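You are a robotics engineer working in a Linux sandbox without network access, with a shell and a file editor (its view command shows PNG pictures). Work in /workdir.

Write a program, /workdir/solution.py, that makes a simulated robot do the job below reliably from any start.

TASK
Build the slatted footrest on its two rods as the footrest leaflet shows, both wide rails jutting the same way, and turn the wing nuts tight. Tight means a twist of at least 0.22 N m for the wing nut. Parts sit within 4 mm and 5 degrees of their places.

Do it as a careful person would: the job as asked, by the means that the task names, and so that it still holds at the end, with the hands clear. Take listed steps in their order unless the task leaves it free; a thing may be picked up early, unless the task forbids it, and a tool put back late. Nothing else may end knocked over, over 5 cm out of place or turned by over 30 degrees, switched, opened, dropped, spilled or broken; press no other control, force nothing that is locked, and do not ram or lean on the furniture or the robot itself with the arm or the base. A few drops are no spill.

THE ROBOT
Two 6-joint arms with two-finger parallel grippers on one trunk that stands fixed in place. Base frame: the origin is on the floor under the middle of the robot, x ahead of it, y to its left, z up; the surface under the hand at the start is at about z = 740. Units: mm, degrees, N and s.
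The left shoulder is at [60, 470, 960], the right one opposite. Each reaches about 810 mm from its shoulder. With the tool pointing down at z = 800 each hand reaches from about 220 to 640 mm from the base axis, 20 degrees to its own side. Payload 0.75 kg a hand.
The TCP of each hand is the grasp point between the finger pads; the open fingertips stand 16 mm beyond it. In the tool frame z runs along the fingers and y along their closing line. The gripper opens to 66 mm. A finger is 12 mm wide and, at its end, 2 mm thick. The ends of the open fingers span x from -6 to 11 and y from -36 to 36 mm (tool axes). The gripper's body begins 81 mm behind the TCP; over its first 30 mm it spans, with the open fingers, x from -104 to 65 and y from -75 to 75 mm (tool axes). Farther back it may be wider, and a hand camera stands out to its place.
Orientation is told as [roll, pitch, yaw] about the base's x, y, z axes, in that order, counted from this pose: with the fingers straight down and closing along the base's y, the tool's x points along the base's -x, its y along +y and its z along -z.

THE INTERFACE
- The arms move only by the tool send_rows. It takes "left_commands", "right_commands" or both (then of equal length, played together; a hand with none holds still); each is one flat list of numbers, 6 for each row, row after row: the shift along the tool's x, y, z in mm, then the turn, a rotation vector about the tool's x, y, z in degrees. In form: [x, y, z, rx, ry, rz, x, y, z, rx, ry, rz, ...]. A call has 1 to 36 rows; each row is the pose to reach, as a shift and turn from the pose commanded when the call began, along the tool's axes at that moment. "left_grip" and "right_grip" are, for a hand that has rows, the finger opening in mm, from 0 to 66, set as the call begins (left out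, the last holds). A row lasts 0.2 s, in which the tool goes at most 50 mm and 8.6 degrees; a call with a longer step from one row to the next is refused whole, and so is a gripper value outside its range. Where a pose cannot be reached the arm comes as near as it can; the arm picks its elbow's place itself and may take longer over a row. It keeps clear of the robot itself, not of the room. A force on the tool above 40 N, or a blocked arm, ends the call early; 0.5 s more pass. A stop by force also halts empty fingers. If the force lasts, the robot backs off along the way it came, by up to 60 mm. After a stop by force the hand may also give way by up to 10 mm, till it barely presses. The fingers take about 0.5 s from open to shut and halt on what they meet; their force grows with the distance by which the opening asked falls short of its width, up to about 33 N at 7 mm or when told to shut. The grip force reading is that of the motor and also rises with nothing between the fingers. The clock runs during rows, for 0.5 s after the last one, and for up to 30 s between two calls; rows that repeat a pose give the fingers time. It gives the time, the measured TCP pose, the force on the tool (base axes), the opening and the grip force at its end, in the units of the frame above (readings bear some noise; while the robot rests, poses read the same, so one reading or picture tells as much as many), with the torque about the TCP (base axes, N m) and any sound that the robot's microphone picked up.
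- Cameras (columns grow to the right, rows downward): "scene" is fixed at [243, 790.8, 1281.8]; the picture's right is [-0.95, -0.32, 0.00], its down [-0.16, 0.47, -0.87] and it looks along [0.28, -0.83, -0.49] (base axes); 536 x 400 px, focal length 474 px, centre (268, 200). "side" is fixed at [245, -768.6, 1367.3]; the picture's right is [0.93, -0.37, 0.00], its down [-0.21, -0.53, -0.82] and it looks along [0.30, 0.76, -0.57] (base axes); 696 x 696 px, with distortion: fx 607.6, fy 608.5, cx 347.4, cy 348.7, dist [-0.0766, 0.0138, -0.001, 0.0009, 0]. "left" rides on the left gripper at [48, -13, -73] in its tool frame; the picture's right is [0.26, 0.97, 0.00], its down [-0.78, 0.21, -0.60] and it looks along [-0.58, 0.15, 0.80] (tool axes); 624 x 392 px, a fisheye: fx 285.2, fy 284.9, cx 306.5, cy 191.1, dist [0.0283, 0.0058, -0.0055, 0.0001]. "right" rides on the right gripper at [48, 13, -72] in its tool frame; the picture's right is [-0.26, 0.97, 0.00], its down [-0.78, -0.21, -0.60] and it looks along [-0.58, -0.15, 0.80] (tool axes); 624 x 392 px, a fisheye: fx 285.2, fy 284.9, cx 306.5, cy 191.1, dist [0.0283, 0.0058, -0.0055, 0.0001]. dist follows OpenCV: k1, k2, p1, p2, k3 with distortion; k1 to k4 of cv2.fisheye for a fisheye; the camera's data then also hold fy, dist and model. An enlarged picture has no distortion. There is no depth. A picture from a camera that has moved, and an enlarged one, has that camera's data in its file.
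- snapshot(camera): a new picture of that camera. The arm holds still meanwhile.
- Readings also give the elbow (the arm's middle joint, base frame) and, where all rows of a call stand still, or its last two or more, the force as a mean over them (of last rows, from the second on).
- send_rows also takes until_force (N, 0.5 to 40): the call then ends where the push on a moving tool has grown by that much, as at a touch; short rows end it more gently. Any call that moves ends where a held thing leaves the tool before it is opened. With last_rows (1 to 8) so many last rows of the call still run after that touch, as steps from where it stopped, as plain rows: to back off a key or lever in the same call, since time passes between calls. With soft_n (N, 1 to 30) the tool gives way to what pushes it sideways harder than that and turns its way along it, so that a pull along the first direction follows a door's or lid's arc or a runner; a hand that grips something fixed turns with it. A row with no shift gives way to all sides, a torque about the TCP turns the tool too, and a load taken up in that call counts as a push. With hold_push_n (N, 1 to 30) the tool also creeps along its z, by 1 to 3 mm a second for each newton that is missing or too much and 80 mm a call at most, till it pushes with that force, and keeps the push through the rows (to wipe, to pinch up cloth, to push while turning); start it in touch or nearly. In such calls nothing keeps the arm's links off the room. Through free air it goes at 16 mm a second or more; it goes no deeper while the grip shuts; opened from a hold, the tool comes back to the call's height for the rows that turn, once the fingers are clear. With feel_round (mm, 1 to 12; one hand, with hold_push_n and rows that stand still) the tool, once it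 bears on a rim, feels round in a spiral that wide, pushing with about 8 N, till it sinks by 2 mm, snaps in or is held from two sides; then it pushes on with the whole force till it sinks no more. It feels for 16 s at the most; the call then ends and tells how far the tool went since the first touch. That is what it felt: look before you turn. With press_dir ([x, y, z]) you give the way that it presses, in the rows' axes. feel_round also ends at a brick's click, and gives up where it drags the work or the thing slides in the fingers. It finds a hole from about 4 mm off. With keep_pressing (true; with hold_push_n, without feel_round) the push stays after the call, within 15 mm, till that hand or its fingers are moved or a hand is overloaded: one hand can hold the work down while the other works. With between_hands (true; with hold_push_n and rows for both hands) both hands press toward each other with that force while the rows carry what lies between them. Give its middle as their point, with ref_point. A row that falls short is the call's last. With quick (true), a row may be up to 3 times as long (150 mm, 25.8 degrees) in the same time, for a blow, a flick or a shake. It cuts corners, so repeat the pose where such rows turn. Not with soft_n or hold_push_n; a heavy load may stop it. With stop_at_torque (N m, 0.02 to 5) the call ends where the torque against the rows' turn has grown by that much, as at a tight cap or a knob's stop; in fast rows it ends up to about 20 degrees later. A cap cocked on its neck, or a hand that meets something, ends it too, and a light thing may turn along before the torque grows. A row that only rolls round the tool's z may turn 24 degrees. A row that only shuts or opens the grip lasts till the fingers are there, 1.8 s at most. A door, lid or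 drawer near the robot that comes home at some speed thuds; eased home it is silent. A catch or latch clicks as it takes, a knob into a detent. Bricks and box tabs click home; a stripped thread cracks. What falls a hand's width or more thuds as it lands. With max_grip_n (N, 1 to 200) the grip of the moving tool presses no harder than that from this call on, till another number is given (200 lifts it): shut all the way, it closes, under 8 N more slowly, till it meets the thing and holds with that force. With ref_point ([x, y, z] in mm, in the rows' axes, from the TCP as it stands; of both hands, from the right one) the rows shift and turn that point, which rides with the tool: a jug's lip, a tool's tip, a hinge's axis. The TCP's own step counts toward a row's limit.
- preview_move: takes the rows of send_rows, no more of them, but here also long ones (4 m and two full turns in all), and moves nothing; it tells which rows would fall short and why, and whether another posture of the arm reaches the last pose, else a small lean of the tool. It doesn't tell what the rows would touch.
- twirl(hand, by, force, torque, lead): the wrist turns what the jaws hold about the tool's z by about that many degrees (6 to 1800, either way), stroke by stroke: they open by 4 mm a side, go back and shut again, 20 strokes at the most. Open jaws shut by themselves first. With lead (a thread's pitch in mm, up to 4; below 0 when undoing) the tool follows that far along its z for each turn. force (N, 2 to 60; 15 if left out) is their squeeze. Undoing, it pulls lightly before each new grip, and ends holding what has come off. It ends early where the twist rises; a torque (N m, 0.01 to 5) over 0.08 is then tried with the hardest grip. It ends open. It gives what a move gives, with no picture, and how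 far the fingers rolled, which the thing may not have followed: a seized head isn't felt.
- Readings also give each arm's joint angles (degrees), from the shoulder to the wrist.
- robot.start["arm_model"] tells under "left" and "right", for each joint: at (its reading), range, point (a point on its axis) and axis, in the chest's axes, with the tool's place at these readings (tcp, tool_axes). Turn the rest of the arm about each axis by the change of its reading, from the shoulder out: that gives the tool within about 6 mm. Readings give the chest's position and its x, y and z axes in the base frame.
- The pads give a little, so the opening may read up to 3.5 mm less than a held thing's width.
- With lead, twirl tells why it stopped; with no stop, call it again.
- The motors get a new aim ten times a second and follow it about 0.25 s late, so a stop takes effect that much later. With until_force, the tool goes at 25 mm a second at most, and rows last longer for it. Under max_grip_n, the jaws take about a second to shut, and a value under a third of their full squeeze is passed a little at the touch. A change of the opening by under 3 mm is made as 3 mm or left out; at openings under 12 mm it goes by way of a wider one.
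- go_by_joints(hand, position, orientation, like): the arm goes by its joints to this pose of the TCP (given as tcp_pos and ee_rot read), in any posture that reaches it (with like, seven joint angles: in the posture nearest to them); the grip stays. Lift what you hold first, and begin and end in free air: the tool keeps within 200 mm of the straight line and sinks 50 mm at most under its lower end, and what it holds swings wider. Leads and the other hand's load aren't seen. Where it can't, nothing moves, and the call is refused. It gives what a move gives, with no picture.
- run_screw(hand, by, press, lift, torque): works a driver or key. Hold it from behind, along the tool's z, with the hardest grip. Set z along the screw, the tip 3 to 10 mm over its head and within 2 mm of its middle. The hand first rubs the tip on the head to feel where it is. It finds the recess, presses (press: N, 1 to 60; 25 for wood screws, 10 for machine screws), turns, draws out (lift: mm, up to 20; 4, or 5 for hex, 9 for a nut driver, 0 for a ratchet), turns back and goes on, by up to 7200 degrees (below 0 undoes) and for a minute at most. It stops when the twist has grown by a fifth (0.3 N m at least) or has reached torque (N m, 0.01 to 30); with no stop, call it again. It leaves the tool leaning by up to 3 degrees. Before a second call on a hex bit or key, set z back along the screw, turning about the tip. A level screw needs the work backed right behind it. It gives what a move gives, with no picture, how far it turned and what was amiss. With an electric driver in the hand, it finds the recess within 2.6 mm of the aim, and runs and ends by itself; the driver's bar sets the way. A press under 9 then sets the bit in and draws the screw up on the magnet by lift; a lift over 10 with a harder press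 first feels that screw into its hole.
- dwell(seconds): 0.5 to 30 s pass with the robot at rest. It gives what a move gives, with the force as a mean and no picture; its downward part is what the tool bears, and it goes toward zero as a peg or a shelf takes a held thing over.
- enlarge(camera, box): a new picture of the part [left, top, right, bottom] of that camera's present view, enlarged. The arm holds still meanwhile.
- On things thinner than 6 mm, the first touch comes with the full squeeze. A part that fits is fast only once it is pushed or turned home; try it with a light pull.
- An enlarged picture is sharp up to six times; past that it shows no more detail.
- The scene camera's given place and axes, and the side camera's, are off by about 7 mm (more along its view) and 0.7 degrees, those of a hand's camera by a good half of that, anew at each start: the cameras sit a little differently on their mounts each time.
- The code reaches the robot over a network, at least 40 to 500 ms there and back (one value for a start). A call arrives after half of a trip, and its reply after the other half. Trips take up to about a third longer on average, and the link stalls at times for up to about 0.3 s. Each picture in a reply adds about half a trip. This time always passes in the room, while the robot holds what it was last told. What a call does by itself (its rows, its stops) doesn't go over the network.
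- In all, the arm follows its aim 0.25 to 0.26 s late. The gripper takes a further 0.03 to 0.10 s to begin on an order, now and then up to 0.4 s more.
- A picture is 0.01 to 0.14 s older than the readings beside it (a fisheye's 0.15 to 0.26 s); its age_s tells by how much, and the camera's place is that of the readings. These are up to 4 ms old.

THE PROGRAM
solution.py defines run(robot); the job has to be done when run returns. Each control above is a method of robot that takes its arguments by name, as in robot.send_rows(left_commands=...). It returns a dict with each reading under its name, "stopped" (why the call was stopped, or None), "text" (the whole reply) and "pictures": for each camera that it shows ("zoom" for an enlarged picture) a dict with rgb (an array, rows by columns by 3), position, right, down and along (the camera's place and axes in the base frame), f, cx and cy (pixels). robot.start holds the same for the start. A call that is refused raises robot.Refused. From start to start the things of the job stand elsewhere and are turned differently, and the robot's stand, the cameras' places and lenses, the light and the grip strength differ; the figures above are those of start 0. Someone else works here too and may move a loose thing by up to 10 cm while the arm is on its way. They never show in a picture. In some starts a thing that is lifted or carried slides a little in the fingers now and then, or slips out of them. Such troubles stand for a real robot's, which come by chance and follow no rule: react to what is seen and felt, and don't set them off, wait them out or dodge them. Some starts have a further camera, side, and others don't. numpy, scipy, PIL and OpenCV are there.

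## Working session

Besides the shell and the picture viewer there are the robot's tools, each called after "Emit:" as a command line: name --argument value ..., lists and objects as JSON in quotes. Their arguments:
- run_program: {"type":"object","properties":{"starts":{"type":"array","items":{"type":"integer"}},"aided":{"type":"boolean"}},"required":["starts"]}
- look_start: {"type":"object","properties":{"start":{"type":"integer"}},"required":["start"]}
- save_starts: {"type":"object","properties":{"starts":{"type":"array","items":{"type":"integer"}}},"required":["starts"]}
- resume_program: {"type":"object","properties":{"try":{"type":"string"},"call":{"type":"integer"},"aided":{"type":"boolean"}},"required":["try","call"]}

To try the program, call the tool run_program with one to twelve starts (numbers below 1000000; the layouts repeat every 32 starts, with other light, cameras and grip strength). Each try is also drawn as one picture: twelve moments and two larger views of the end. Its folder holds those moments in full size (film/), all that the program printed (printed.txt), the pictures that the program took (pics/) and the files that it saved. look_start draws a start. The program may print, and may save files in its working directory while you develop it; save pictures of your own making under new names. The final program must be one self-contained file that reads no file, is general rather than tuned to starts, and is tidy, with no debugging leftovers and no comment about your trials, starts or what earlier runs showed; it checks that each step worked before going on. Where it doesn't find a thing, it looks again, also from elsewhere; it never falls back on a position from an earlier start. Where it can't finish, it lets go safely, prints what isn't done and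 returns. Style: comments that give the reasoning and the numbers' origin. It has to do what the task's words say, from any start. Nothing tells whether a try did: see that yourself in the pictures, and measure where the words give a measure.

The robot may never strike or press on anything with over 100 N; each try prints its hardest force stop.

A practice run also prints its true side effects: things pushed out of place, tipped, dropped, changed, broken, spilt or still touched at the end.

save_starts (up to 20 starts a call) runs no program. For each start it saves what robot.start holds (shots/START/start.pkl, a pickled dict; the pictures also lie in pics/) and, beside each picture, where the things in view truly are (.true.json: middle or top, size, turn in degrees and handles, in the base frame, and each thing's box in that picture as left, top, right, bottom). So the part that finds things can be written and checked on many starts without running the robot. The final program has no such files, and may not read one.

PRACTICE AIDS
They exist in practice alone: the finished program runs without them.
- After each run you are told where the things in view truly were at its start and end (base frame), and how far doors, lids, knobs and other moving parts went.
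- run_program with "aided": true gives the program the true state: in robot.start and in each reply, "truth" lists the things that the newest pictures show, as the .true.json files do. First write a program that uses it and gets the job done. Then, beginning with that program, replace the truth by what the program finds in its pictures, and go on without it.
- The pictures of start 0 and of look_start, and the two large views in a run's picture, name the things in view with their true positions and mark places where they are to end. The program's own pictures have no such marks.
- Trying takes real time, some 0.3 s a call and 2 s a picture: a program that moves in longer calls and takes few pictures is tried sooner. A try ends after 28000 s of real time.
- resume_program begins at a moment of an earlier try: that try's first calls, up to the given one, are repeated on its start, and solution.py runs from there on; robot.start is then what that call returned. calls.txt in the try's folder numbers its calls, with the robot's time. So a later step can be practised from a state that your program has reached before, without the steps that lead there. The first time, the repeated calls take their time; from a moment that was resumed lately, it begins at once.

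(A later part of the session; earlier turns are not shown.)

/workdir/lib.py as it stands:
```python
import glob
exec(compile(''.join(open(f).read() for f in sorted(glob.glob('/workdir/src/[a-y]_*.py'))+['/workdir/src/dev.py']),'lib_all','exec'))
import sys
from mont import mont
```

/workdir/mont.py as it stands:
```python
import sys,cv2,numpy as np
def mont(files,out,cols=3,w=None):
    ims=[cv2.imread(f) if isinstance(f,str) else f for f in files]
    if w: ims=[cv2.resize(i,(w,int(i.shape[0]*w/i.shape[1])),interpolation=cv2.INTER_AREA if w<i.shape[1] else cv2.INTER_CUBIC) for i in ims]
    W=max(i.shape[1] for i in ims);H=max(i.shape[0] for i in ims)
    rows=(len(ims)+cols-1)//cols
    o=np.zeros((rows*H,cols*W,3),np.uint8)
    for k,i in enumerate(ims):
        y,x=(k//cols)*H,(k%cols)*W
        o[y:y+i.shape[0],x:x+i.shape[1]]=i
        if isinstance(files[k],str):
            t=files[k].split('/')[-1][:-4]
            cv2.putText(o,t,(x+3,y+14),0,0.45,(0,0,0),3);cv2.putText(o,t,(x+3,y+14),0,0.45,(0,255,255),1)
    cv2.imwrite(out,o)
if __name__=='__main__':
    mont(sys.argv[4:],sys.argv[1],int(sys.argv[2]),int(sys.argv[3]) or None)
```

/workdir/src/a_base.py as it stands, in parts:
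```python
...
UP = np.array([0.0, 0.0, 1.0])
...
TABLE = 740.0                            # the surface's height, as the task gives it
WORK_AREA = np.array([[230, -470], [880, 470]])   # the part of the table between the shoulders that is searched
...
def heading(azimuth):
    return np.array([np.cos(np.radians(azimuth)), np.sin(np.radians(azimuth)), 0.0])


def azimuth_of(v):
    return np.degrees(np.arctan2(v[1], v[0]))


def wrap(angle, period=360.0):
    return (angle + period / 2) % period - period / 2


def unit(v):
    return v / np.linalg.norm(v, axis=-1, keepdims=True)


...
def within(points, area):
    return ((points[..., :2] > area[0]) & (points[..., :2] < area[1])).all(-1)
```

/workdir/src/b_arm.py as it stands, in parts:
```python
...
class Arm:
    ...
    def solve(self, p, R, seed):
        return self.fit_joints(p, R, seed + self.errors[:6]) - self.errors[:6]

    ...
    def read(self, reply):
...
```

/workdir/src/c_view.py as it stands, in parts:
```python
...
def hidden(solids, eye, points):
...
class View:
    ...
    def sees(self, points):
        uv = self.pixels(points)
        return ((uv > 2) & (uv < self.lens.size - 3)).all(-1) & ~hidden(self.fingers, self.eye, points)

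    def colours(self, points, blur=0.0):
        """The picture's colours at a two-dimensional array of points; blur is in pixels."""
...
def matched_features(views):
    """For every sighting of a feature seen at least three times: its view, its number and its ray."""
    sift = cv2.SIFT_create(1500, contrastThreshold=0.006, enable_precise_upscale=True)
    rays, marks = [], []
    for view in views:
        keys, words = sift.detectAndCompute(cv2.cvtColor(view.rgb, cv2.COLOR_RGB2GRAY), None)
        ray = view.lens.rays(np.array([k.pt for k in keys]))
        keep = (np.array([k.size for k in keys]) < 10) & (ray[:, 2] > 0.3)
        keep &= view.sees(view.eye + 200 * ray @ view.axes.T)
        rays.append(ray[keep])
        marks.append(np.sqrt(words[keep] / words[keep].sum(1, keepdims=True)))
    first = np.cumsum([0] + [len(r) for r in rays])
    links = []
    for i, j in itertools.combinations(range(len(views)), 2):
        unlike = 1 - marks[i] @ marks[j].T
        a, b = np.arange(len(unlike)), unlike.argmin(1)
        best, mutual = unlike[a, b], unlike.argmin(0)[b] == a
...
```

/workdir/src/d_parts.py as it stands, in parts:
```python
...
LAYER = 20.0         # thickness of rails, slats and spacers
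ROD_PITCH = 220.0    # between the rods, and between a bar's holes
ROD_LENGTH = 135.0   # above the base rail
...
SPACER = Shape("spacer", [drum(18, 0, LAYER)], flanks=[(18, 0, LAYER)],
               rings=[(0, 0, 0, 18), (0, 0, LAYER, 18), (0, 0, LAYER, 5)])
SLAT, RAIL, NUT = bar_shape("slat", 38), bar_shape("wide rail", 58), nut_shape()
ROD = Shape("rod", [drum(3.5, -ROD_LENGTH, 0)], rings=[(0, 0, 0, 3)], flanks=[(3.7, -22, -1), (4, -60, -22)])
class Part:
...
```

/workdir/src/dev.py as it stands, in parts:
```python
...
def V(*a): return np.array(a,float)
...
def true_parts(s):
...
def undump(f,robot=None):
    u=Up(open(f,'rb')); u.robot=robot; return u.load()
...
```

View /workdir/v/a.png

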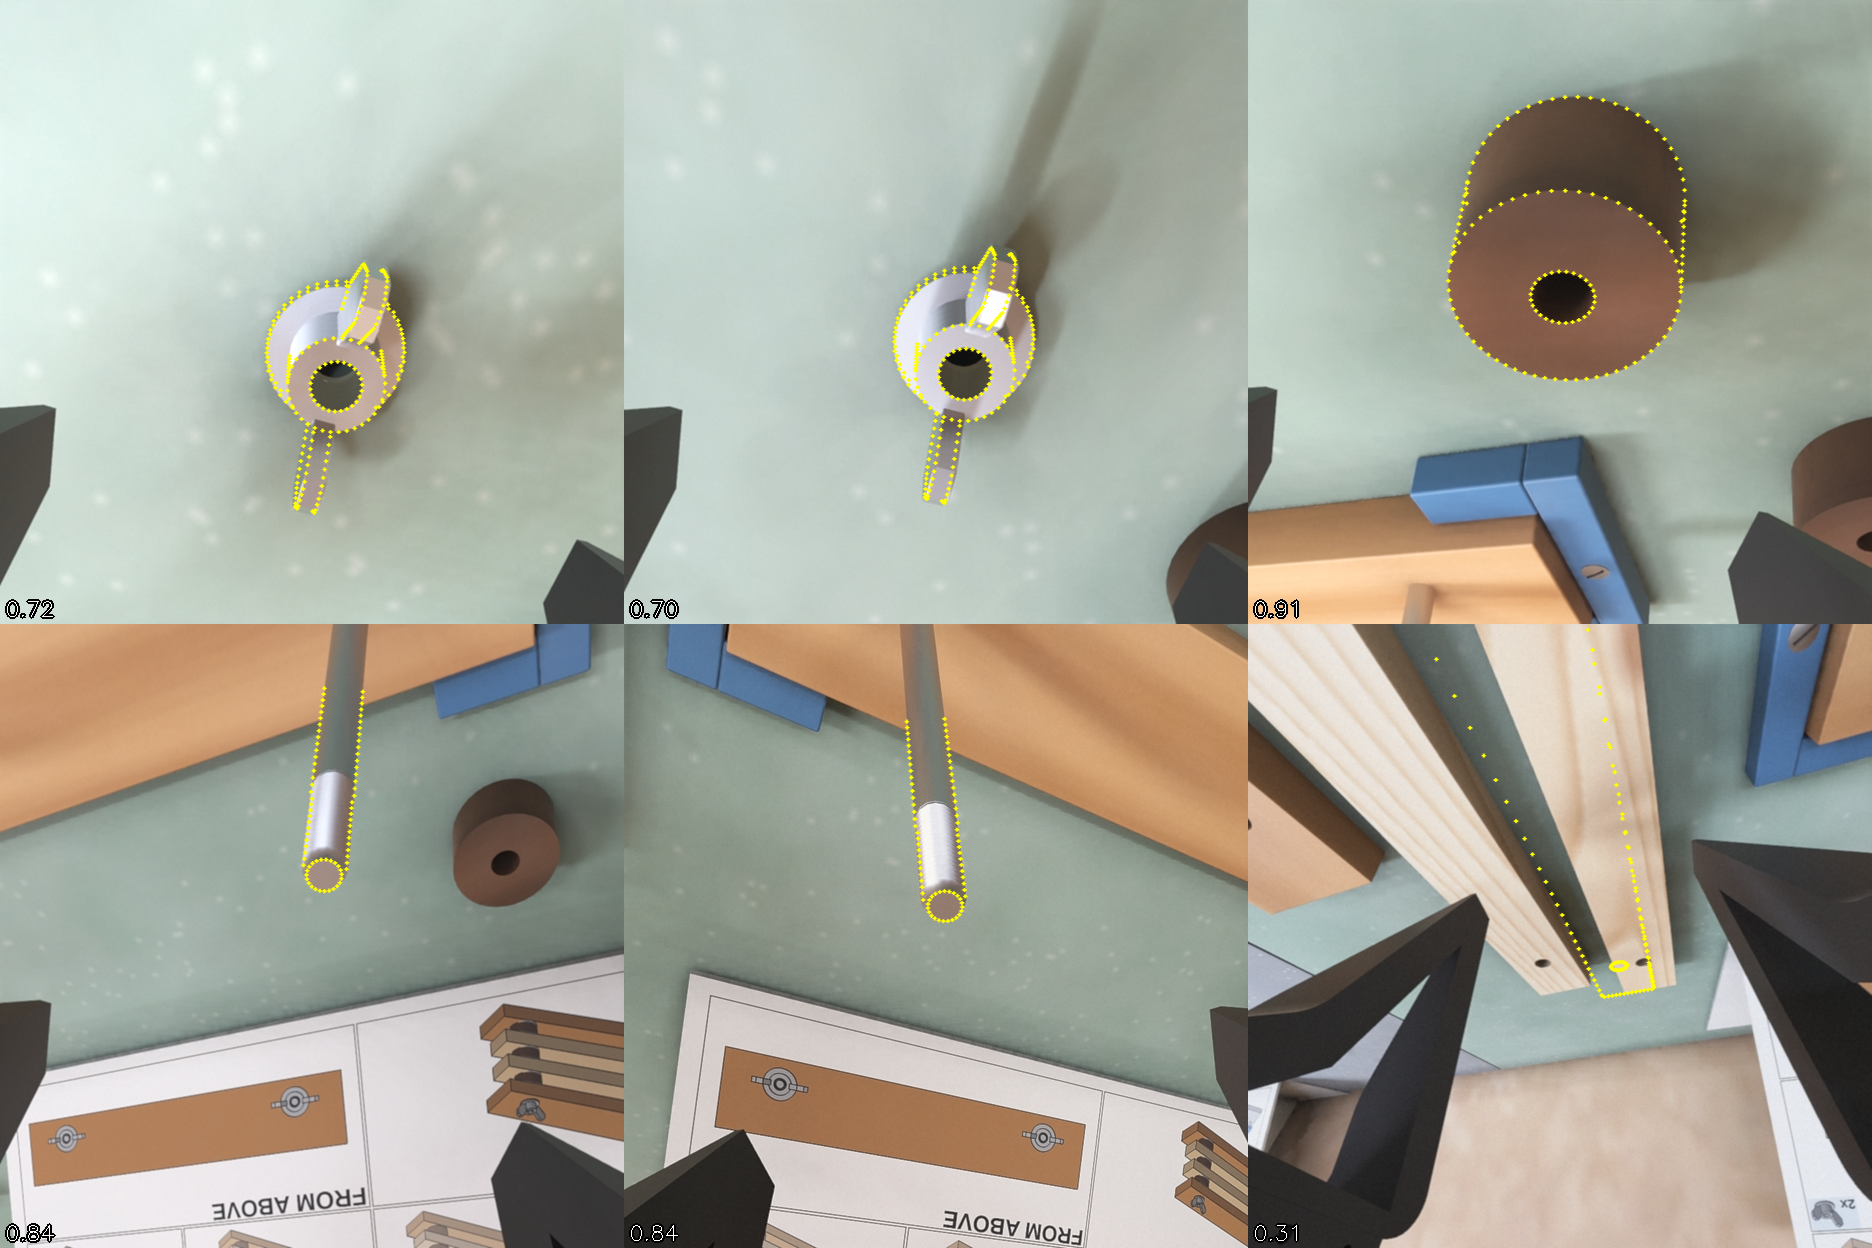

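```bash
cd /workdir; cat > t3.py <<'E'
from lib import *
import lib
for f in sorted(glob.glob('runs/017*/data.pkl')):
    m,views,cloud,close,res=undump(f)
    vo,ft,rays=matched_features(views); side=np.array([v.arm is m.left for v in views])[vo]
    sh=(np.bincount(ft,side)>0)&(np.bincount(ft,~side)>0)
    print(f[9:16],m.left.errors,m.right.errors,'feat',ft.max(),'shared',sh.sum(),np.bincount(vo))
    t=cloud[within(cloud,WORK_AREA)]; print('   z',np.histogram(t[:,2],[0,720,730,735,738,742,745,750,757,763,770,2000])[0])
E
python3 t3.py
```

```text
start0/ [ 0.15  0.13 -0.49 -0.43 -0.59 -2.07 -0.32 -1.46 -5.2  -0.23 -0.61  0.22] [ 0.54 -0.15 -0.06 -1.4  -1.11  3.09 -0.7   4.26 -4.58 -0.24 -0.71  0.19] feat 540 shared 184 [100  66  76  66 131 117 181 108 150  92 138 154 181 118 113 117  31  84  52  42  15  37  85  56]
   z [  0   0   0   0   8   1   4   9  31   2 133]
start12 [ 0.2   0.22 -0.11 -3.54  1.82 -4.49 -6.16  2.15 -0.19 -0.06 -0.43  0.28] [ 2.51  0.41 -0.51 -4.03 -2.45 -3.21 -2.16  2.27  0.02  0.48  0.05 -0.54] feat 416 shared 128 [ 48  96  39  56  52 142 101 126  99  99  51 112  93 142  61  55  12  71  20  67   0  33  50  79]
   z [  0   0   0   1   4   2   4  14  19   2 106]
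start13 [-1.8   0.12  0.42  3.76  1.09  1.96  0.85 -0.56  0.05 -0.26 -0.1   0.15] [ 0.94  0.24  0.14 -1.19 -1.21  3.21  2.3  -3.49 -1.48 -0.17 -0.26  0.24] feat 547 shared 150 [ 56 106  29  91 104 133 157 122 154 111 133 141 181 125  52  70  29  92  32  49  25  72  30  92]
   z [ 0  0  1  0  4  1  4 21 16  5 94]
start26 [ 0.78 -0.12  0.11 -1.5   0.6   1.37 -5.6  -2.33  1.4  -0.05 -0.22  0.02] [ 0.33 -0.01 -0.28 -1.7   2.27 -1.46 -3.4   0.47  3.77 -0.05 -0.22 -0.22] feat 412 shared 137 [ 58  42  55  26 111 104 151  94 138  77  80  94 142 106  60  64  25  46  52  46  10  24  63  36]
   z [ 0  0  0  0  1  1  2 11 26  3 93]
start28 [-0.05 -0.12  0.23  0.69 -2.   -2.63  4.23  1.19  1.49  0.27 -0.27  0.08] [-0.16 -0.33  0.27 -0.3  -1.26  4.6   6.25  0.92  1.37 -0.38 -0.44  0.41] feat 464 shared 158 [ 69  35  52  18 133 114 170 108 165 106 116 100 168 138  90  57  26  58  52  30  26  19  52  39]
   z [ 0  0  0  0  6  2  3  8 20  2 89]
start4/ [-0.23  0.4  -0.24 -0.8   1.68  0.63  1.51 -1.08 -6.52 -0.09  0.19 -0.04] [ 0.86  0.26 -0.14 -1.03 -1.28 -5.35 -1.51 -0.28  4.68 -0.09 -0.15 -0.23] feat 497 shared 173 [ 60  83  44  63 104 138 150 137 132 102  92 123 150 137  86  62  32  70  57  49   4  49  59  84]
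   z [ 0  0  0  0  5  1  4 18 29  4 99]
start9/ [-1.08  0.29 -0.83  1.81  2.91 -0.18  2.1   2.86 -1.46 -0.01  0.32 -0.04] [ 2.76  0.03  0.04 -6.3  -0.49  2.95  0.78 -1.65  0.1   0.02 -0.15 -0.02] feat 531 shared 179 [ 57  96  40  61  81 183 155 183 120 151 109 103 119 168  42  85  28 102  18  72  12  55  46  78]
   z [ 0  0  1  0  0  0  1 10 32  4 99]
```

```bash
cd /workdir; cat > src/e_fit2.py <<'E'


# ---------------------------------------------------------------------------------------------------------------
# Finding the parts on the table
# ---------------------------------------------------------------------------------------------------------------
class TopView:
    """The pictures merged into one of a level plane, from above. Colours are relative to the table's."""
    CELL = 1.5   # mm

    def __init__(self, views, height, area):
        xs, ys = (np.arange(low, high, self.CELL) for low, high in area.T)
        self.grid = np.dstack([*np.meshgrid(xs, ys, indexing="ij"), np.full((len(xs), len(ys)), height)])
        total, weights = np.zeros(self.grid.shape), np.zeros(self.grid.shape[:2])
        for view in views:
            seen = view.sees(self.grid[::3, ::3]).repeat(3, 0).repeat(3, 1)[:len(xs), :len(ys)]
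            far = np.linalg.norm(self.grid - view.eye, axis=2)
            weight = ndimage.minimum_filter(seen, 7) * (view.eye[2] - height) ** 2 / (far / 17) ** 8
            if weight.any():
                shades = np.log(view.colours(self.grid) + 8)
                table = np.median(shades[weight > 0.02 * weight.max()], 0)
                total += (shades - table) * weight[..., None]
                weights += weight
        self.seen = weights > 0
        shades = total / np.where(self.seen, weights, 1)[..., None]
        self.light, self.red, self.blue = shades.mean(2), shades[..., 0] - shades[..., 1], shades[..., 2] - shades[..., 0]

    def mean(self, image, outer, inner=0.0):
        """The image's mean over a ring round each cell."""
        steps = np.arange(-int(outer / self.CELL), int(outer / self.CELL) + 1) * self.CELL
        radius = np.hypot(*np.meshgrid(steps, steps))
        ring = (radius >= inner) & (radius <= outer)
        return cv2.filter2D(image.astype(float), -1, ring / ring.sum(), borderType=cv2.BORDER_REPLICATE)

    def at(self, image, points):
        return ndimage.map_coordinates(image, ((points - self.grid[0, 0])[:, :2] / self.CELL).T, order=1)

    def peaks(self, image, least, apart):
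        """The image's peaks as points on the table, the highest first."""
        top = (image == ndimage.maximum_filter(image, int(2 * apart / self.CELL))) & (image > least)
        top &= self.mean(self.seen, 12) > 0.99
        return self.grid[top][np.argsort(-image[top])] * (1, 1, 0) + TABLE * UP
E
cat > t4.py <<'E'
from lib import *
ims=[]
for f in sorted(glob.glob('runs/017*/data.pkl'))[1:5]:
    m,views,cloud,close,res=undump(f)
    t=time.time(); T=TopView(views,760,WORK_AREA); print(time.time()-t)
    hole=T.mean(T.light,10,6.5)-T.mean(T.light,3)
    pk=T.peaks(hole,.25,12)
    for p in pk[:22]: print(f[9:16],p[:2],*['%.2f'%T.at(i,p[None])[0] for i in(hole,T.mean(T.light,14,8),T.mean(T.red,14,8),T.mean(T.blue,14,8))]) if '13' in f else 0
    g=lambda a,s:np.clip(128+a*s,0,255).astype(np.uint8)
    fine=np.sqrt(T.mean((T.light-T.mean(T.light,4))**2,12))
    ims+= [cv2.cvtColor(i,8) for i in(g(T.red,250),g(hole,150),g(fine-.1,1200))]
mont(ims,'v/a.png',3,0)
E
python3 t4.py
```

```text
1.590742588043213
1.512927770614624
start13 [ 513.5 -333.5] 1.51 -0.09 0.27 -0.52
start13 [ 452.  -258.5] 1.43 0.23 0.06 -0.11
start13 [ 447.5 -176. ] 1.33 0.22 0.11 -0.17
start13 [ 669.5 -246.5] 1.21 0.15 0.12 -0.19
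start13 [501.5 254.5] 1.19 -0.44 0.35 -0.44
start13 [504.5 319. ] 1.07 -0.54 0.34 -0.44
start13 [605.  290.5] 1.01 -0.59 0.34 -0.44
start13 [659. 184.] 1.00 -0.55 0.33 -0.43
start13 [623. 127.] 1.00 -0.53 0.30 -0.37
start13 [ 665.  -186.5] 0.97 0.14 0.14 -0.23
start13 [ 728. -317.] 0.96 -0.08 0.27 -0.52
start13 [ 560. -440.] 0.65 -0.11 0.02 0.07
start13 [723.5 328. ] 0.58 -0.69 0.36 -0.48
start13 [611.  146.5] 0.52 -0.60 0.11 -0.14
start13 [533. 436.] 0.50 -0.36 0.01 -0.01
start13 [531.5 185.5] 0.49 -0.29 0.03 0.05
start13 [ 555.5 -458. ] 0.48 -0.25 0.02 0.07
start13 [743. 220.] 0.47 -0.29 0.05 -0.06
start13 [ 381.5 -251. ] 0.46 -0.13 -0.03 0.05
start13 [879.5 247. ] 0.43 -0.59 0.02 -0.08
start13 [645.5 200.5] 0.43 -0.55 0.12 -0.18
start13 [528.5 454. ] 0.42 -0.72 0.17 -0.17
1.5220630168914795
1.4742271900177002
```

View /workdir/v/a.png

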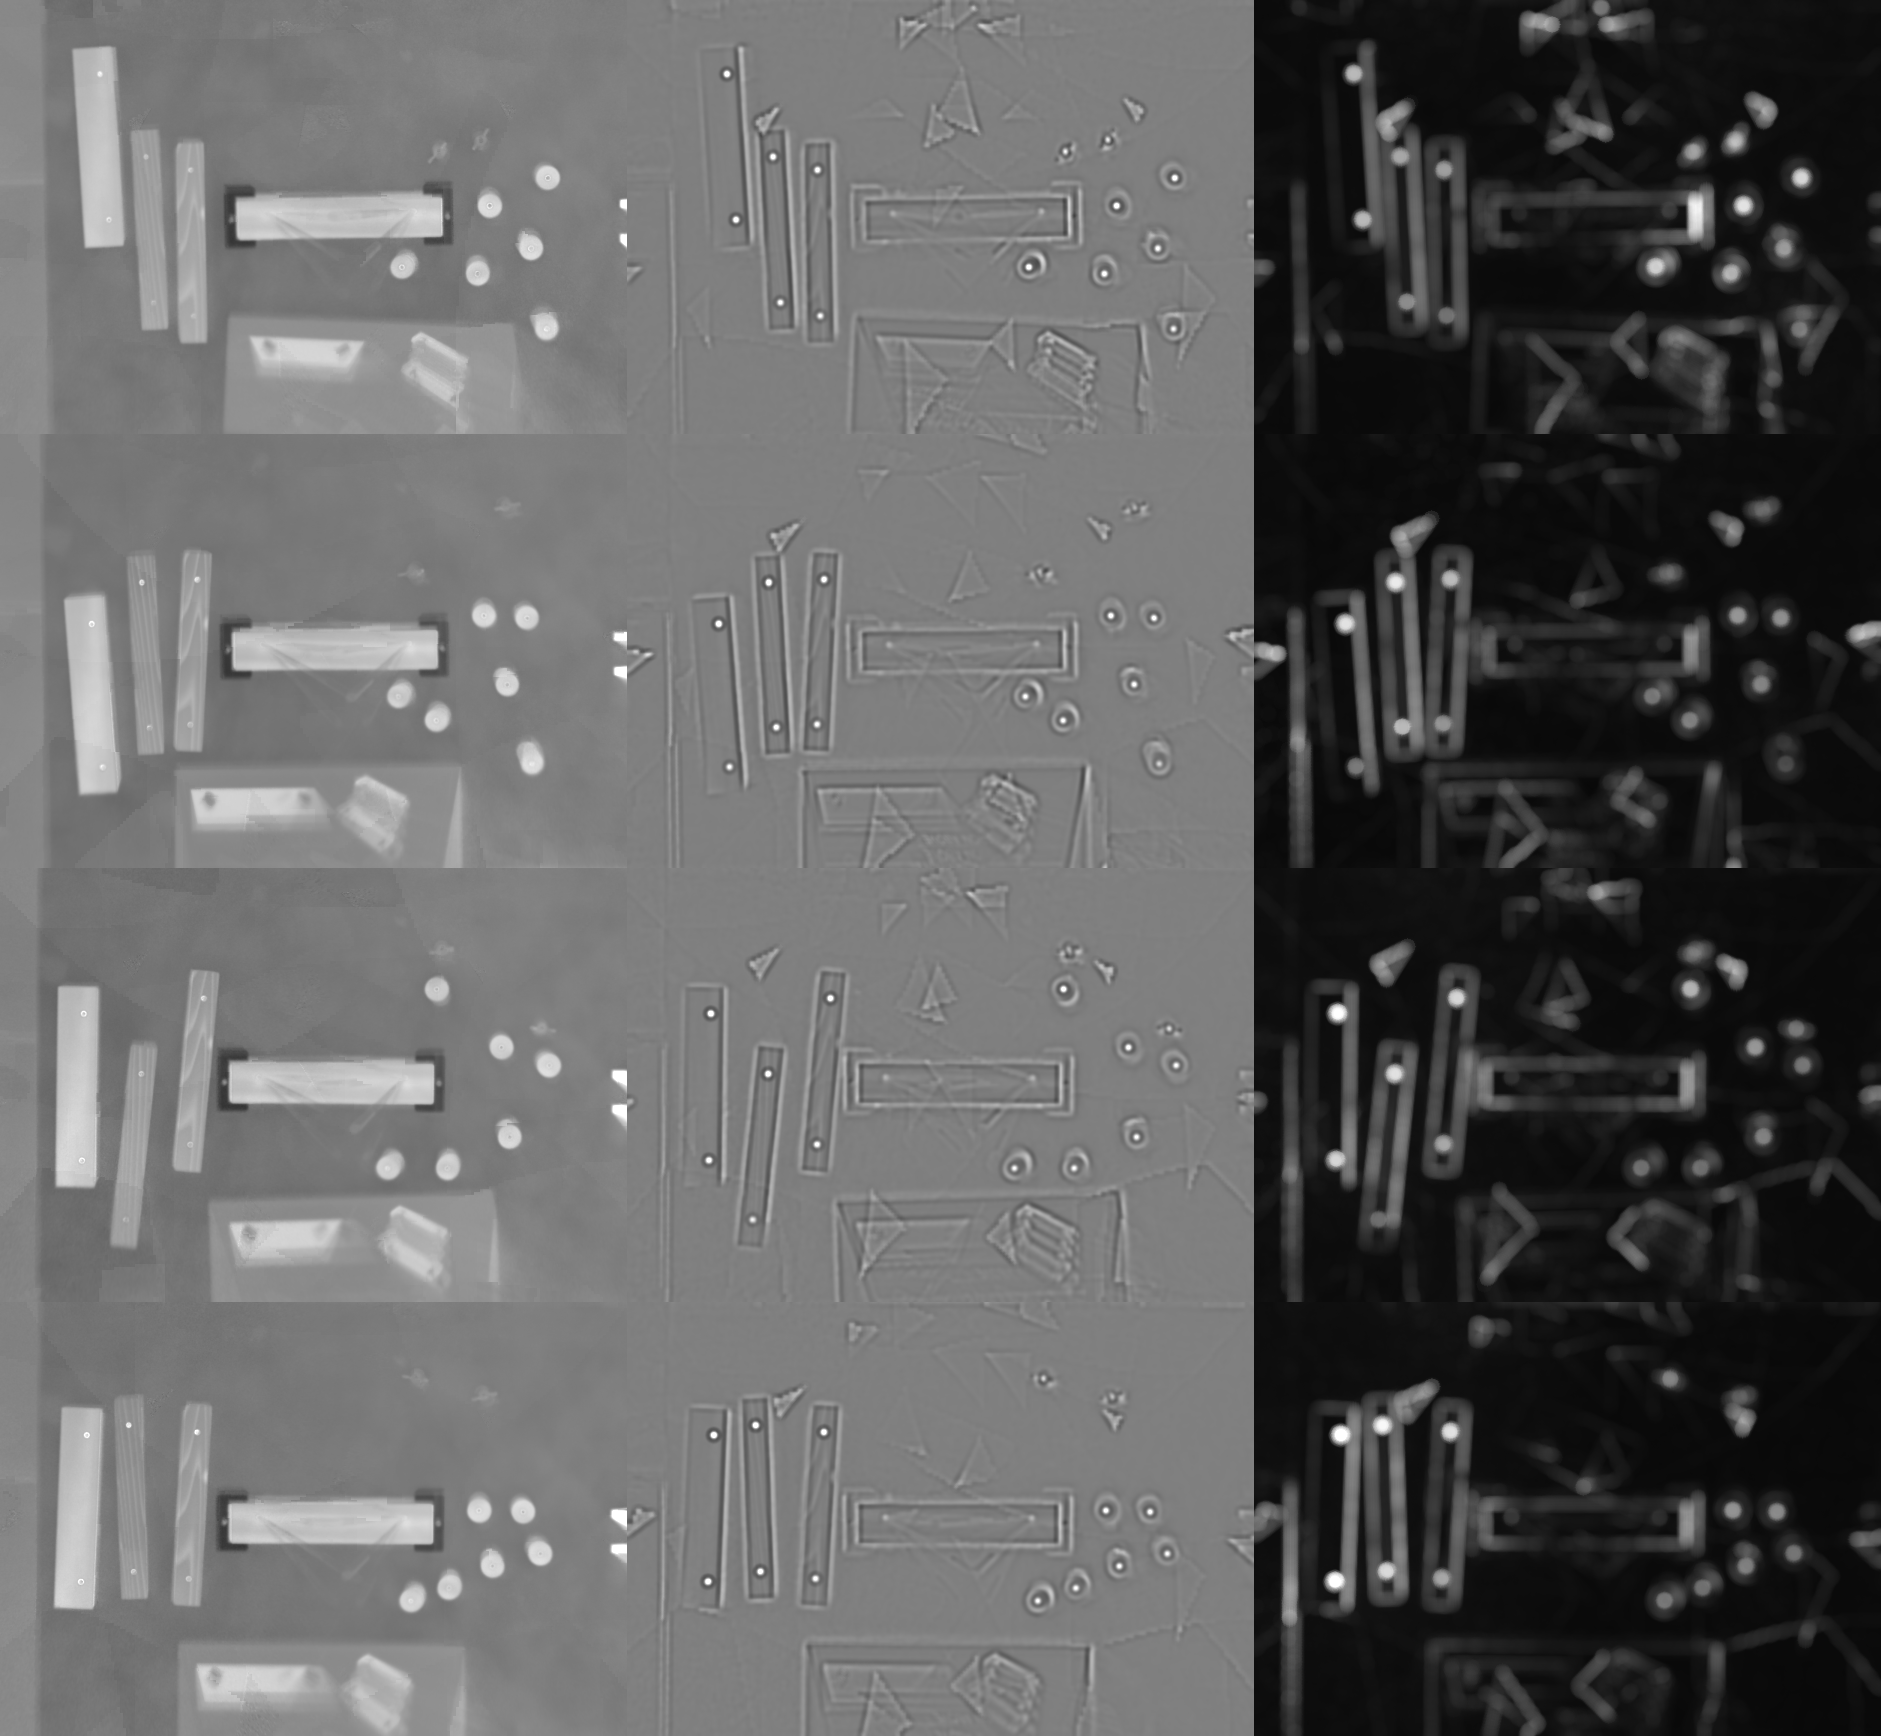

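```bash
cd /workdir; cat > t5.py <<'E'
from lib import *
ims=[]
for f in sorted(glob.glob('runs/017*/data.pkl')):
    m,views,cloud,close,res=undump(f)
    c=cloud[within(cloud,V([300,-400],[720,400]))&(cloud[:,2]<775)&(cloud[:,2]>748)]
    A=np.c_[np.ones(len(c)),(c[:,:2]-[550,0])/1000]; x=least_squares(lambda x:A@x-c[:,2],[760,0,0],loss='cauchy',f_scale=.5).x
    r=A@x-c[:,2]; print(f[9:16],len(c),x,'in',(abs(r)<1).sum(),np.median(abs(r)).round(2))
    if len(ims)<4 and f[14:16] in('13','12'):
      for v in views[2:4]:
        uv=np.dstack(np.meshgrid(np.arange(624.),np.arange(392.))).reshape(-1,2)
        s=v.sees(v.eye+200*v.lens.rays(uv)@v.axes.T).reshape(392,624).astype(np.uint8)
        im=(255*(v.rgb[...,::-1]/255.)**.6).astype(np.uint8).copy(); im[cv2.morphologyEx(s,cv2.MORPH_GRADIENT,np.ones((2,2)))>0]=(0,255,255); ims.append(im)
mont(ims,'v/a.png',2,0)
E
python3 t5.py
```

```text
start0/ 34 [759.18  -0.28  -0.95] in 23 0.58
start12 26 [758.44  -0.06   4.07] in 11 1.35
start13 31 [756.62  -6.53  -0.1 ] in 22 0.66
start26 37 [759.14  -3.8   -0.87] in 18 1.06
start28 22 [759.66  -3.27   2.88] in 12 0.7
start4/ 38 [757.29  -2.6    1.01] in 25 0.48
start9/ 41 [759.82  -3.74   6.01] in 23 0.85
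```

View /workdir/v/a.png

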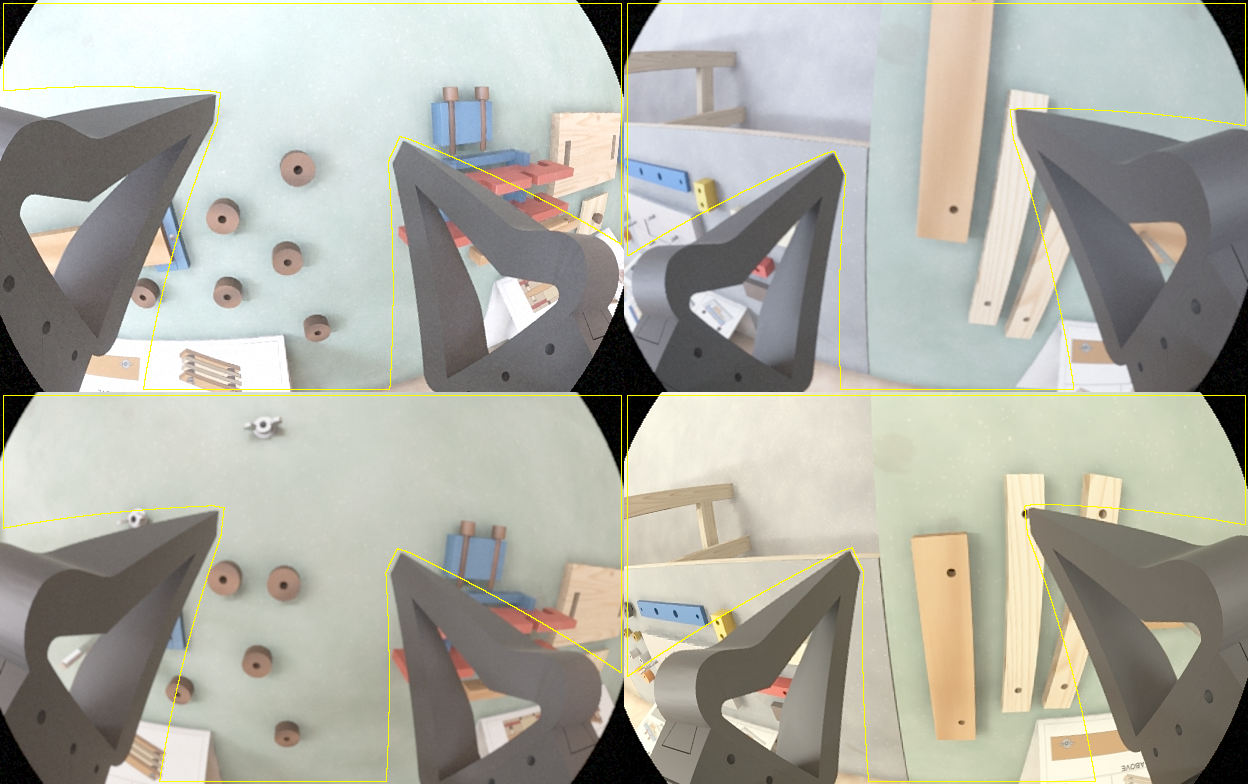

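```bash
cd /workdir; cat >> src/e_fit2.py <<'E'


def spacer_guesses(top):
    """Dark brown discs, best centred on a darker hole."""
    brown = (top.red > 0.17) & (top.light < -0.15)
    hole = top.mean(top.light, 10, 6.5) - top.mean(top.light, 3)
    score = top.mean(brown, 15, 7) + 0.5 * hole.clip(0, 1) - top.mean(top.red > 0.17, 36, 28)
    return [Part(SPACER, p) for p in top.peaks(score, 0.6, 16)[:12]]


def nut_guesses(top):
    """Bright metal mirrors the table, so a nut shows as a small patch of fine contrast among the table's colours."""
    fine = np.sqrt(top.mean((top.light - top.mean(top.light, 4)) ** 2, 12).clip(0, None))
    plain = (abs(top.red) < 0.07) & (abs(top.blue) < 0.12)
    lone = (top.mean(plain, 36, 24) > 0.6) & (abs(top.mean(top.red, 12)) < 0.13) & (abs(top.mean(top.blue, 12)) < 0.2)
    return [Part(NUT, p) for p in top.peaks((fine - top.mean(fine, 36, 28)) * lone, 0.02, 16)[:6]]


def bar_guesses(top):
    """Pairs of dark holes a rod pitch apart with wood between them. Only the wide rail has wood 30 mm to one side."""
    hole = top.mean(top.light, 10, 6.5) - top.mean(top.light, 3)
    wood = ((top.red > 0.04) & (top.blue < -0.06) & (top.light > -0.5)).astype(float)
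    guesses = []
    for a, b in itertools.combinations(top.peaks(hole * (top.mean(wood, 14, 8) > 0.7), 0.35, 12)[:20], 2):
        line = np.linspace(a, b, 40)[2:-2]
        if abs(np.linalg.norm(b - a) - ROD_PITCH) < 9 and top.at(wood, line).mean() > 0.7:
            yaw = azimuth_of(b - a)
            guesses.append(Part(SLAT, (a + b) / 2, yaw))
            for flip in (0, 180):
                side = heading(yaw + flip - 90)
                if top.at(wood, line + 28 * side).mean() > 0.7:
                    guesses.append(Part(RAIL, (a + b) / 2 + 10 * side, yaw + flip))
    return guesses


def base_guesses(top):
    """Beech-coloured oblongs of the wide rail's size, each way round."""
    beech = top.mean((top.red > 0.15) & (top.light > -0.4), 4) > 0.5
    labels, count = ndimage.label(beech)
    guesses = []
    for label in range(1, count + 1):
        middle, sides, angle = cv2.minAreaRect(top.grid[labels == label][:, :2].astype(np.float32))
        if abs(max(sides) - 300) < 25 and abs(min(sides) - RAIL.width) < 20:
            guesses += [Part(RAIL, [*middle, TABLE], angle + 90 * (sides[0] < sides[1]) + flip) for flip in (0, 180)]
    return guesses


def rods_on(base):
    return [Part(ROD, base.at(hole + (LAYER + ROD_LENGTH) * UP)) for hole in RAIL.holes]


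def weighted_mean(values, spreads):
    weights = np.linalg.inv(spreads)
    return np.linalg.solve(weights.sum(0), np.einsum("nij,nj->i", weights, values))


def locate(guess, views, slack):
    """Fits an upright part in the nearest pictures that show it. Returns the part and its edges' support (0 to 1)."""
    outline = guess.outline()
    views = sorted((v for v in views if v.sees(outline).mean() > 0.3), key=lambda v: np.linalg.norm(v.eye - guess.p))
    slack = np.array([slack, slack, 2.5, 0, 0, {NUT: 8.0, SLAT: 1.0, RAIL: 1.0}.get(guess.shape, 0)])
    if guess.shape is NUT and views:   # its wings may point anywhere
        turned = [Part(NUT, guess.p, yaw) for yaw in range(0, 180, 12)]
        scores = [sum(Fit(view, part, slack).support for view in views[:3]) for part in turned]
        guess = turned[np.argmax(scores)]
    fits = sorted((Fit(view, guess, slack) for view in views[:10]), key=lambda fit: -fit.support)
    if not fits or fits[0].support == 0:
        return guess, 0.0
    fits = [fit for fit in fits if fit.support > 0.8 * fits[0].support]
    *shift, yaw = weighted_mean([[*fit.part.p - guess.p, wrap(fit.part.yaw - guess.yaw)] for fit in fits],
                                [fit.spread[np.ix_([0, 1, 2, 5], [0, 1, 2, 5])] + 0.1 * np.eye(4) for fit in fits])
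    return Part(guess.shape, guess.p + shift, guess.yaw + yaw), fits[0].support
E
python3 - <<'E'
s=open('/workdir/src/c_view.py').read()
s=s.replace("""        return ((uv > 2) & (uv < self.lens.size - 3)).all(-1) & ~hidden(self.fingers, self.eye, points)""","""        lit = unit(points - self.eye) @ self.axes[:, 2] > 0.5   # the fisheye is black beyond 60 degrees
        return lit & ((uv > 2) & (uv < self.lens.size - 3)).all(-1) & ~hidden(self.fingers, self.eye, points)""")
s=s.replace("keep = (np.array([k.size for k in keys]) < 10) & (ray[:, 2] > 0.3)\n        keep &= view.sees(view.eye + 200 * ray @ view.axes.T)","keep = (np.array([k.size for k in keys]) < 10) & view.sees(view.eye + 200 * ray @ view.axes.T)")
open('/workdir/src/c_view.py','w').write(s)
E
cat > t6.py <<'E'
from lib import *
for f in sorted(glob.glob('runs/017*/data.pkl')):
    m,views,cloud,close,res=undump(f); st=int(f.split('start')[1].split('/')[0]); P=true_parts(st); t=time.time()
    T=TopView(views,760,WORK_AREA); T2=TopView(views,752,WORK_AREA); print('==',st); found=[]
    for g in spacer_guesses(T)+nut_guesses(T2)+bar_guesses(T):
        p,s=locate(g,views,5); q=min((q for q in P if q.shape is p.shape),key=lambda q:np.linalg.norm(q.p-p.p))
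        ok=np.linalg.norm(q.p-p.p)<25
        if not ok or p.shape is not SPACER or s<.8: print('  ',p.shape.name,'%.2f'%s,(p.p-q.p,round(wrap(p.yaw-q.yaw,360 if p.shape is RAIL else 180),1)) if ok else ('FALSE',p.p))
        if ok: found.append((p,q))
    for g in base_guesses(T):
        p,s=locate(g,views,5); R=[locate(r,views,4) for r in rods_on(p)]; print('   base',p.p,'%.1f %.2f'%(p.yaw,s),*[(r.p,round(float(s),2)) for r,s in R if s>.5],[round(float(s),2) for r,s in R])
    print('   missing',[q.shape.name for q in P if not any(q is b for a,b in found)],'t %.1f'%(time.time()-t))
E
python3 t6.py | sed 's/array//g;s/np.float64//g'
```

```text
== 0
   wing nut 0.82 (([ 3.57,  0.82, -0.44]), (0.1))
   wing nut 0.69 (([3.49, 1.17, 0.02]), (-1.7))
   wing nut 0.39 ('FALSE', ([ 674.06, -412.66,  737.63]))
   wing nut 0.41 ('FALSE', ([ 618.92, -413.35,  737.73]))
   wing nut 0.49 ('FALSE', ([731.75, 302.59, 742.  ]))
   wing nut 0.43 ('FALSE', ([531.11, 198.65, 738.18]))
   slat 0.77 ('FALSE', ([ 596.83, -352.29,  739.21]))
   wide rail 0.90 (([ 4.23, -0.41, -0.93]), (-0.1))
   slat 0.91 (([ 3.61, -0.35, -0.05]), (0.2))
   slat 0.94 (([ 3.54,  0.59, -0.06]), (0.4))
   base [ 597.23 -362.41  739.08] 1.9 0.90 (([ 481.59, -355.24,  893.5 ]), 0.65) [0.65, 0.44]
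   base [ 597.3  -362.42  738.91] -178.1 0.75 (([ 711.43, -367.67,  896.11]), 0.51) [0.51, 0.44]
   base [560.26  30.18 741.27] 89.9 0.82 (([550.3 , -80.37, 895.29]), 0.96) (([550.69, 141.04, 895.27]), 0.89) [0.96, 0.89]
   base [560.1   30.09 741.19] -90.0 0.71 [0.49, 0.37]
   missing ['spacer', 'spacer'] t 7.3
== 12
   wing nut 0.82 (([-2.81,  8.43, -1.21]), (1.2))
   wing nut 0.83 (([-2.25,  9.8 , -0.05]), (0.3))
   wing nut 0.49 ('FALSE', ([625.92, 147.95, 738.66]))
   wing nut 0.48 ('FALSE', ([590.01, 188.12, 737.77]))
   wing nut 0.53 ('FALSE', ([528.25, 208.65, 735.07]))
   wing nut 0.49 ('FALSE', ([736.97, 299.13, 743.36]))
   slat 0.72 ('FALSE', ([ 449.26, -314.08,  738.53]))
   wide rail 0.84 (([ 6.86,  6.86, -1.51]), (1.7))
   slat 0.94 (([ 6.31,  9.06, -1.48]), (1.0))
   slat 0.88 (([ 4.4 , 10.01, -1.63]), (1.1))
   base [ 449.87 -324.13  738.5 ] 3.7 0.84 [0.47, 0.48]
   base [ 450.31 -324.15  738.  ] -176.4 0.74 (([ 565.59, -330.13,  893.35]), 0.54) [0.54, 0.46]
   base [ 594.09 -192.13  738.94] 1.0 0.73 (([ 484.4 , -184.7 ,  894.59]), 0.61) [0.61, 0.22]
   base [ 594.39 -191.78  739.14] -179.1 0.55 (([ 482.08, -203.79,  894.87]), 0.65) [0.23, 0.65]
   base [557.3   39.8  739.63] 90.9 0.83 (([549.67, -71.29, 893.29]), 0.87) (([546.27, 151.09, 894.53]), 0.97) [0.87, 0.97]
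   base [557.21  39.77 739.57] -89.0 0.75 (([565.86, 147.09, 892.36]), 0.52) (([565.32, -66.25, 894.57]), 0.51) [0.52, 0.51]
   missing ['spacer', 'spacer'] t 7.6
== 13
   spacer 0.47 ('FALSE', ([591.23, 474.92, 733.42]))
   spacer 0.56 ('FALSE', ([535.65, 469.08, 739.91]))
   spacer 0.52 ('FALSE', ([755.41,  80.64, 741.41]))
   spacer 0.52 ('FALSE', ([778.21, 116.6 , 741.34]))
   wing nut 0.74 (([-3.57,  1.51, -2.35]), (-2.6))
   wing nut 0.74 (([-2.57, -0.83, -0.9 ]), (1.7))
   wing nut 0.45 ('FALSE', ([ 453.93, -253.9 ,  742.53]))
   wing nut 0.37 ('FALSE', ([ 695.22, -405.11,  736.49]))
   wing nut 0.57 ('FALSE', ([749.59, 213.91, 740.76]))
   wing nut 0.38 ('FALSE', ([ 585.12, -407.03,  737.3 ]))
   slat 0.79 ('FALSE', ([ 624.59, -325.73,  735.97]))
   wide rail 0.92 (([ 1.43,  4.27, -4.22]), (0.3))
   slat 0.97 (([-0.39,  4.16, -3.21]), (0.1))
   slat 0.92 (([-0.77,  4.14, -3.29]), (0.2))
   base [ 625.4  -335.71  735.82] 4.3 0.91 (([ 515.42, -334.69,  892.1 ]), 0.61) [0.61, 0.4]
   base [ 625.35 -335.59  736.2 ] -175.7 0.73 (([ 515.  , -353.02,  889.51]), 0.62) [0.36, 0.62]
   base [554.14  32.73 738.99] 90.6 0.80 (([546.28, -76.6 , 892.12]), 0.87) (([543.74, 142.8 , 892.17]), 0.87) [0.87, 0.87]
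   base [554.26  32.33 737.87] -89.3 0.69 [0.43, 0.42]
   missing [] t 7.4
== 26
   wing nut 0.78 (([-3.54, -1.45, -0.74]), (0.5))
   wing nut 0.71 (([-3.35, -2.  , -0.65]), (-1.7))
   wing nut 0.50 ('FALSE', ([ 671.53, -414.86,  736.45]))
   wing nut 0.43 ('FALSE', ([523.93, 196.47, 737.97]))
   wing nut 0.47 ('FALSE', ([675.87, 126.79, 741.61]))
   wing nut 0.40 ('FALSE', ([671.76, 214.71, 739.93]))
   slat 0.81 ('FALSE', ([ 557.98, -346.56,  739.62]))
   wide rail 0.93 (([-5.19, -3.61, -0.5 ]), (-0.7))
   slat 0.90 (([-4.3 , -2.98, -0.23]), (-0.3))
   slat 0.93 (([-5.5 , -3.17,  0.02]), (-0.0))
   base [ 557.89 -356.62  739.38] 179.3 0.78 (([ 663.45, -369.03,  895.39]), 0.54) (([ 444.96, -366.26,  897.34]), 0.66) [0.54, 0.66]
   base [ 557.82 -356.6   739.49] -0.7 0.93 (([ 447.89, -344.74,  893.6 ]), 0.63) [0.63, 0.46]
   base [552.66  27.09 740.88] 89.8 0.78 (([542.38, -82.98, 894.74]), 0.88) (([543.14, 138.33, 895.28]), 0.92) [0.88, 0.92]
   base [552.43  27.25 741.32] -90.2 0.69 [0.43, 0.48]
   missing [] t 7.3
== 28
   spacer 0.48 ('FALSE', ([601.66, 468.76, 738.03]))
   spacer 0.52 ('FALSE', ([553.9 , 471.84, 737.98]))
   spacer 0.55 ('FALSE', ([797.65, 132.29, 742.12]))
   wing nut 0.77 (([ 4.86, -3.27, -0.73]), (-0.2))
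   wing nut 0.55 ('FALSE', ([ 410.18, -271.2 ,  739.82]))
   wing nut 0.78 (([ 5.85, -2.73, -0.68]), (-0.1))
   wing nut 0.43 ('FALSE', ([ 699.14, -416.74,  736.71]))
   wing nut 0.41 ('FALSE', ([ 672.49, -414.53,  740.38]))
   wing nut 0.38 ('FALSE', ([ 573.6 , -415.26,  739.75]))
   slat 0.85 ('FALSE', ([ 539.1 , -344.85,  739.9 ]))
   wide rail 0.92 (([ 3.78, -2.97, -0.2 ]), (-0.2))
   slat 0.97 (([ 4.01, -2.9 , -0.07]), (-0.0))
   slat 0.93 (([ 4.78, -3.02, -0.34]), (-0.4))
   base [ 538.85 -354.88  739.91] 177.7 0.77 (([ 650.95, -368.37,  893.89]), 0.74) [0.74, 0.3]
   base [ 538.8  -354.96  739.78] -2.2 0.92 (([ 648.17, -350.28,  896.41]), 0.73) [0.29, 0.73]
   base [561.68  26.02 741.24] 89.8 0.81 (([551.41, -83.02, 894.7 ]), 0.9) (([552.43, 137.54, 895.53]), 0.89) [0.9, 0.89]
   base [561.87  26.04 740.3 ] -90.2 0.70 (([571.67, 133.58, 892.68]), 0.72) [0.72, 0.42]
   missing [] t 7.1
== 4
   spacer 0.50 ('FALSE', ([538.11, 476.46, 738.09]))
   spacer 0.62 ('FALSE', ([809.24, 199.29, 740.01]))
   spacer 0.46 ('FALSE', ([589.11, 473.95, 737.81]))
   wing nut 0.78 (([-4.17,  3.44, -2.37]), (1.8))
   wing nut 0.78 (([-1.85,  3.65,  0.51]), (0.1))
   wing nut 0.35 ('FALSE', ([ 706.63, -404.81,  737.47]))
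   wing nut 0.40 ('FALSE', ([ 625.02, -405.21,  742.89]))
   wing nut 0.50 ('FALSE', ([724.  , 284.74, 742.24]))
   wing nut 0.61 ('FALSE', ([784.29, 290.53, 739.56]))
   slat 0.84 ('FALSE', ([ 513.95, -348.15,  737.12]))
   wide rail 0.92 (([ 1.78,  2.86, -2.93]), (1.0))
   slat 0.96 (([ 0.99,  4.16, -2.58]), (0.6))
   slat 0.92 (([ 0.49,  4.54, -2.74]), (0.0))
   base [ 513.74 -358.12  736.98] 179.0 0.74 [0.46, 0.37]
   base [ 513.79 -358.14  737.06] -1.0 0.92 [0.21, 0.43]
   base [555.26  33.78 738.61] 90.5 0.80 (([547.  , -76.25, 892.39]), 0.9) (([545.03, 144.77, 892.52]), 0.92) [0.9, 0.92]
   base [555.27  33.43 738.02] -89.4 0.70 (([563.27, 142.19, 893.02]), 0.69) (([563.95, -75.77, 893.02]), 0.6) [0.69, 0.6]
   missing [] t 7.1
== 9
   wing nut 0.79 (([-5.09,  0.41,  1.22]), (0.6))
   wing nut 0.68 (([-7.49,  2.36,  0.89]), (1.7))
   wing nut 0.50 ('FALSE', ([753.53, 215.14, 740.21]))
   wing nut 0.49 ('FALSE', ([688.6 , 183.36, 737.32]))
   wing nut 0.51 ('FALSE', ([523.61, 202.24, 738.89]))
   wing nut 0.44 ('FALSE', ([843.45, 229.69, 739.11]))
   slat 0.71 ('FALSE', ([ 599.02, -325.67,  738.52]))
   wide rail 0.86 (([ 0.79,  3.22, -1.58]), (0.4))
   slat 0.85 (([-1.3 ,  3.36, -0.79]), (0.7))
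   slat 0.91 (([-0.85,  3.74, -0.85]), (1.1))
   base [ 598.7  -335.64  738.59] 178.5 0.73 (([ 486.74, -342.13,  892.73]), 0.65) [0.49, 0.65]
   base [ 598.78 -335.72  738.43] -1.6 0.86 (([ 488.18, -323.79,  895.56]), 0.65) [0.65, 0.45]
   base [553.12  32.05 741.87] 90.6 0.81 (([544.31, -77.63, 894.93]), 0.88) (([542.57, 143.14, 896.96]), 0.91) [0.88, 0.91]
   base [553.15  32.36 741.22] -89.3 0.70 (([560.45, 140.57, 896.22]), 0.61) [0.61, 0.36]
   missing [] t 7.4
```

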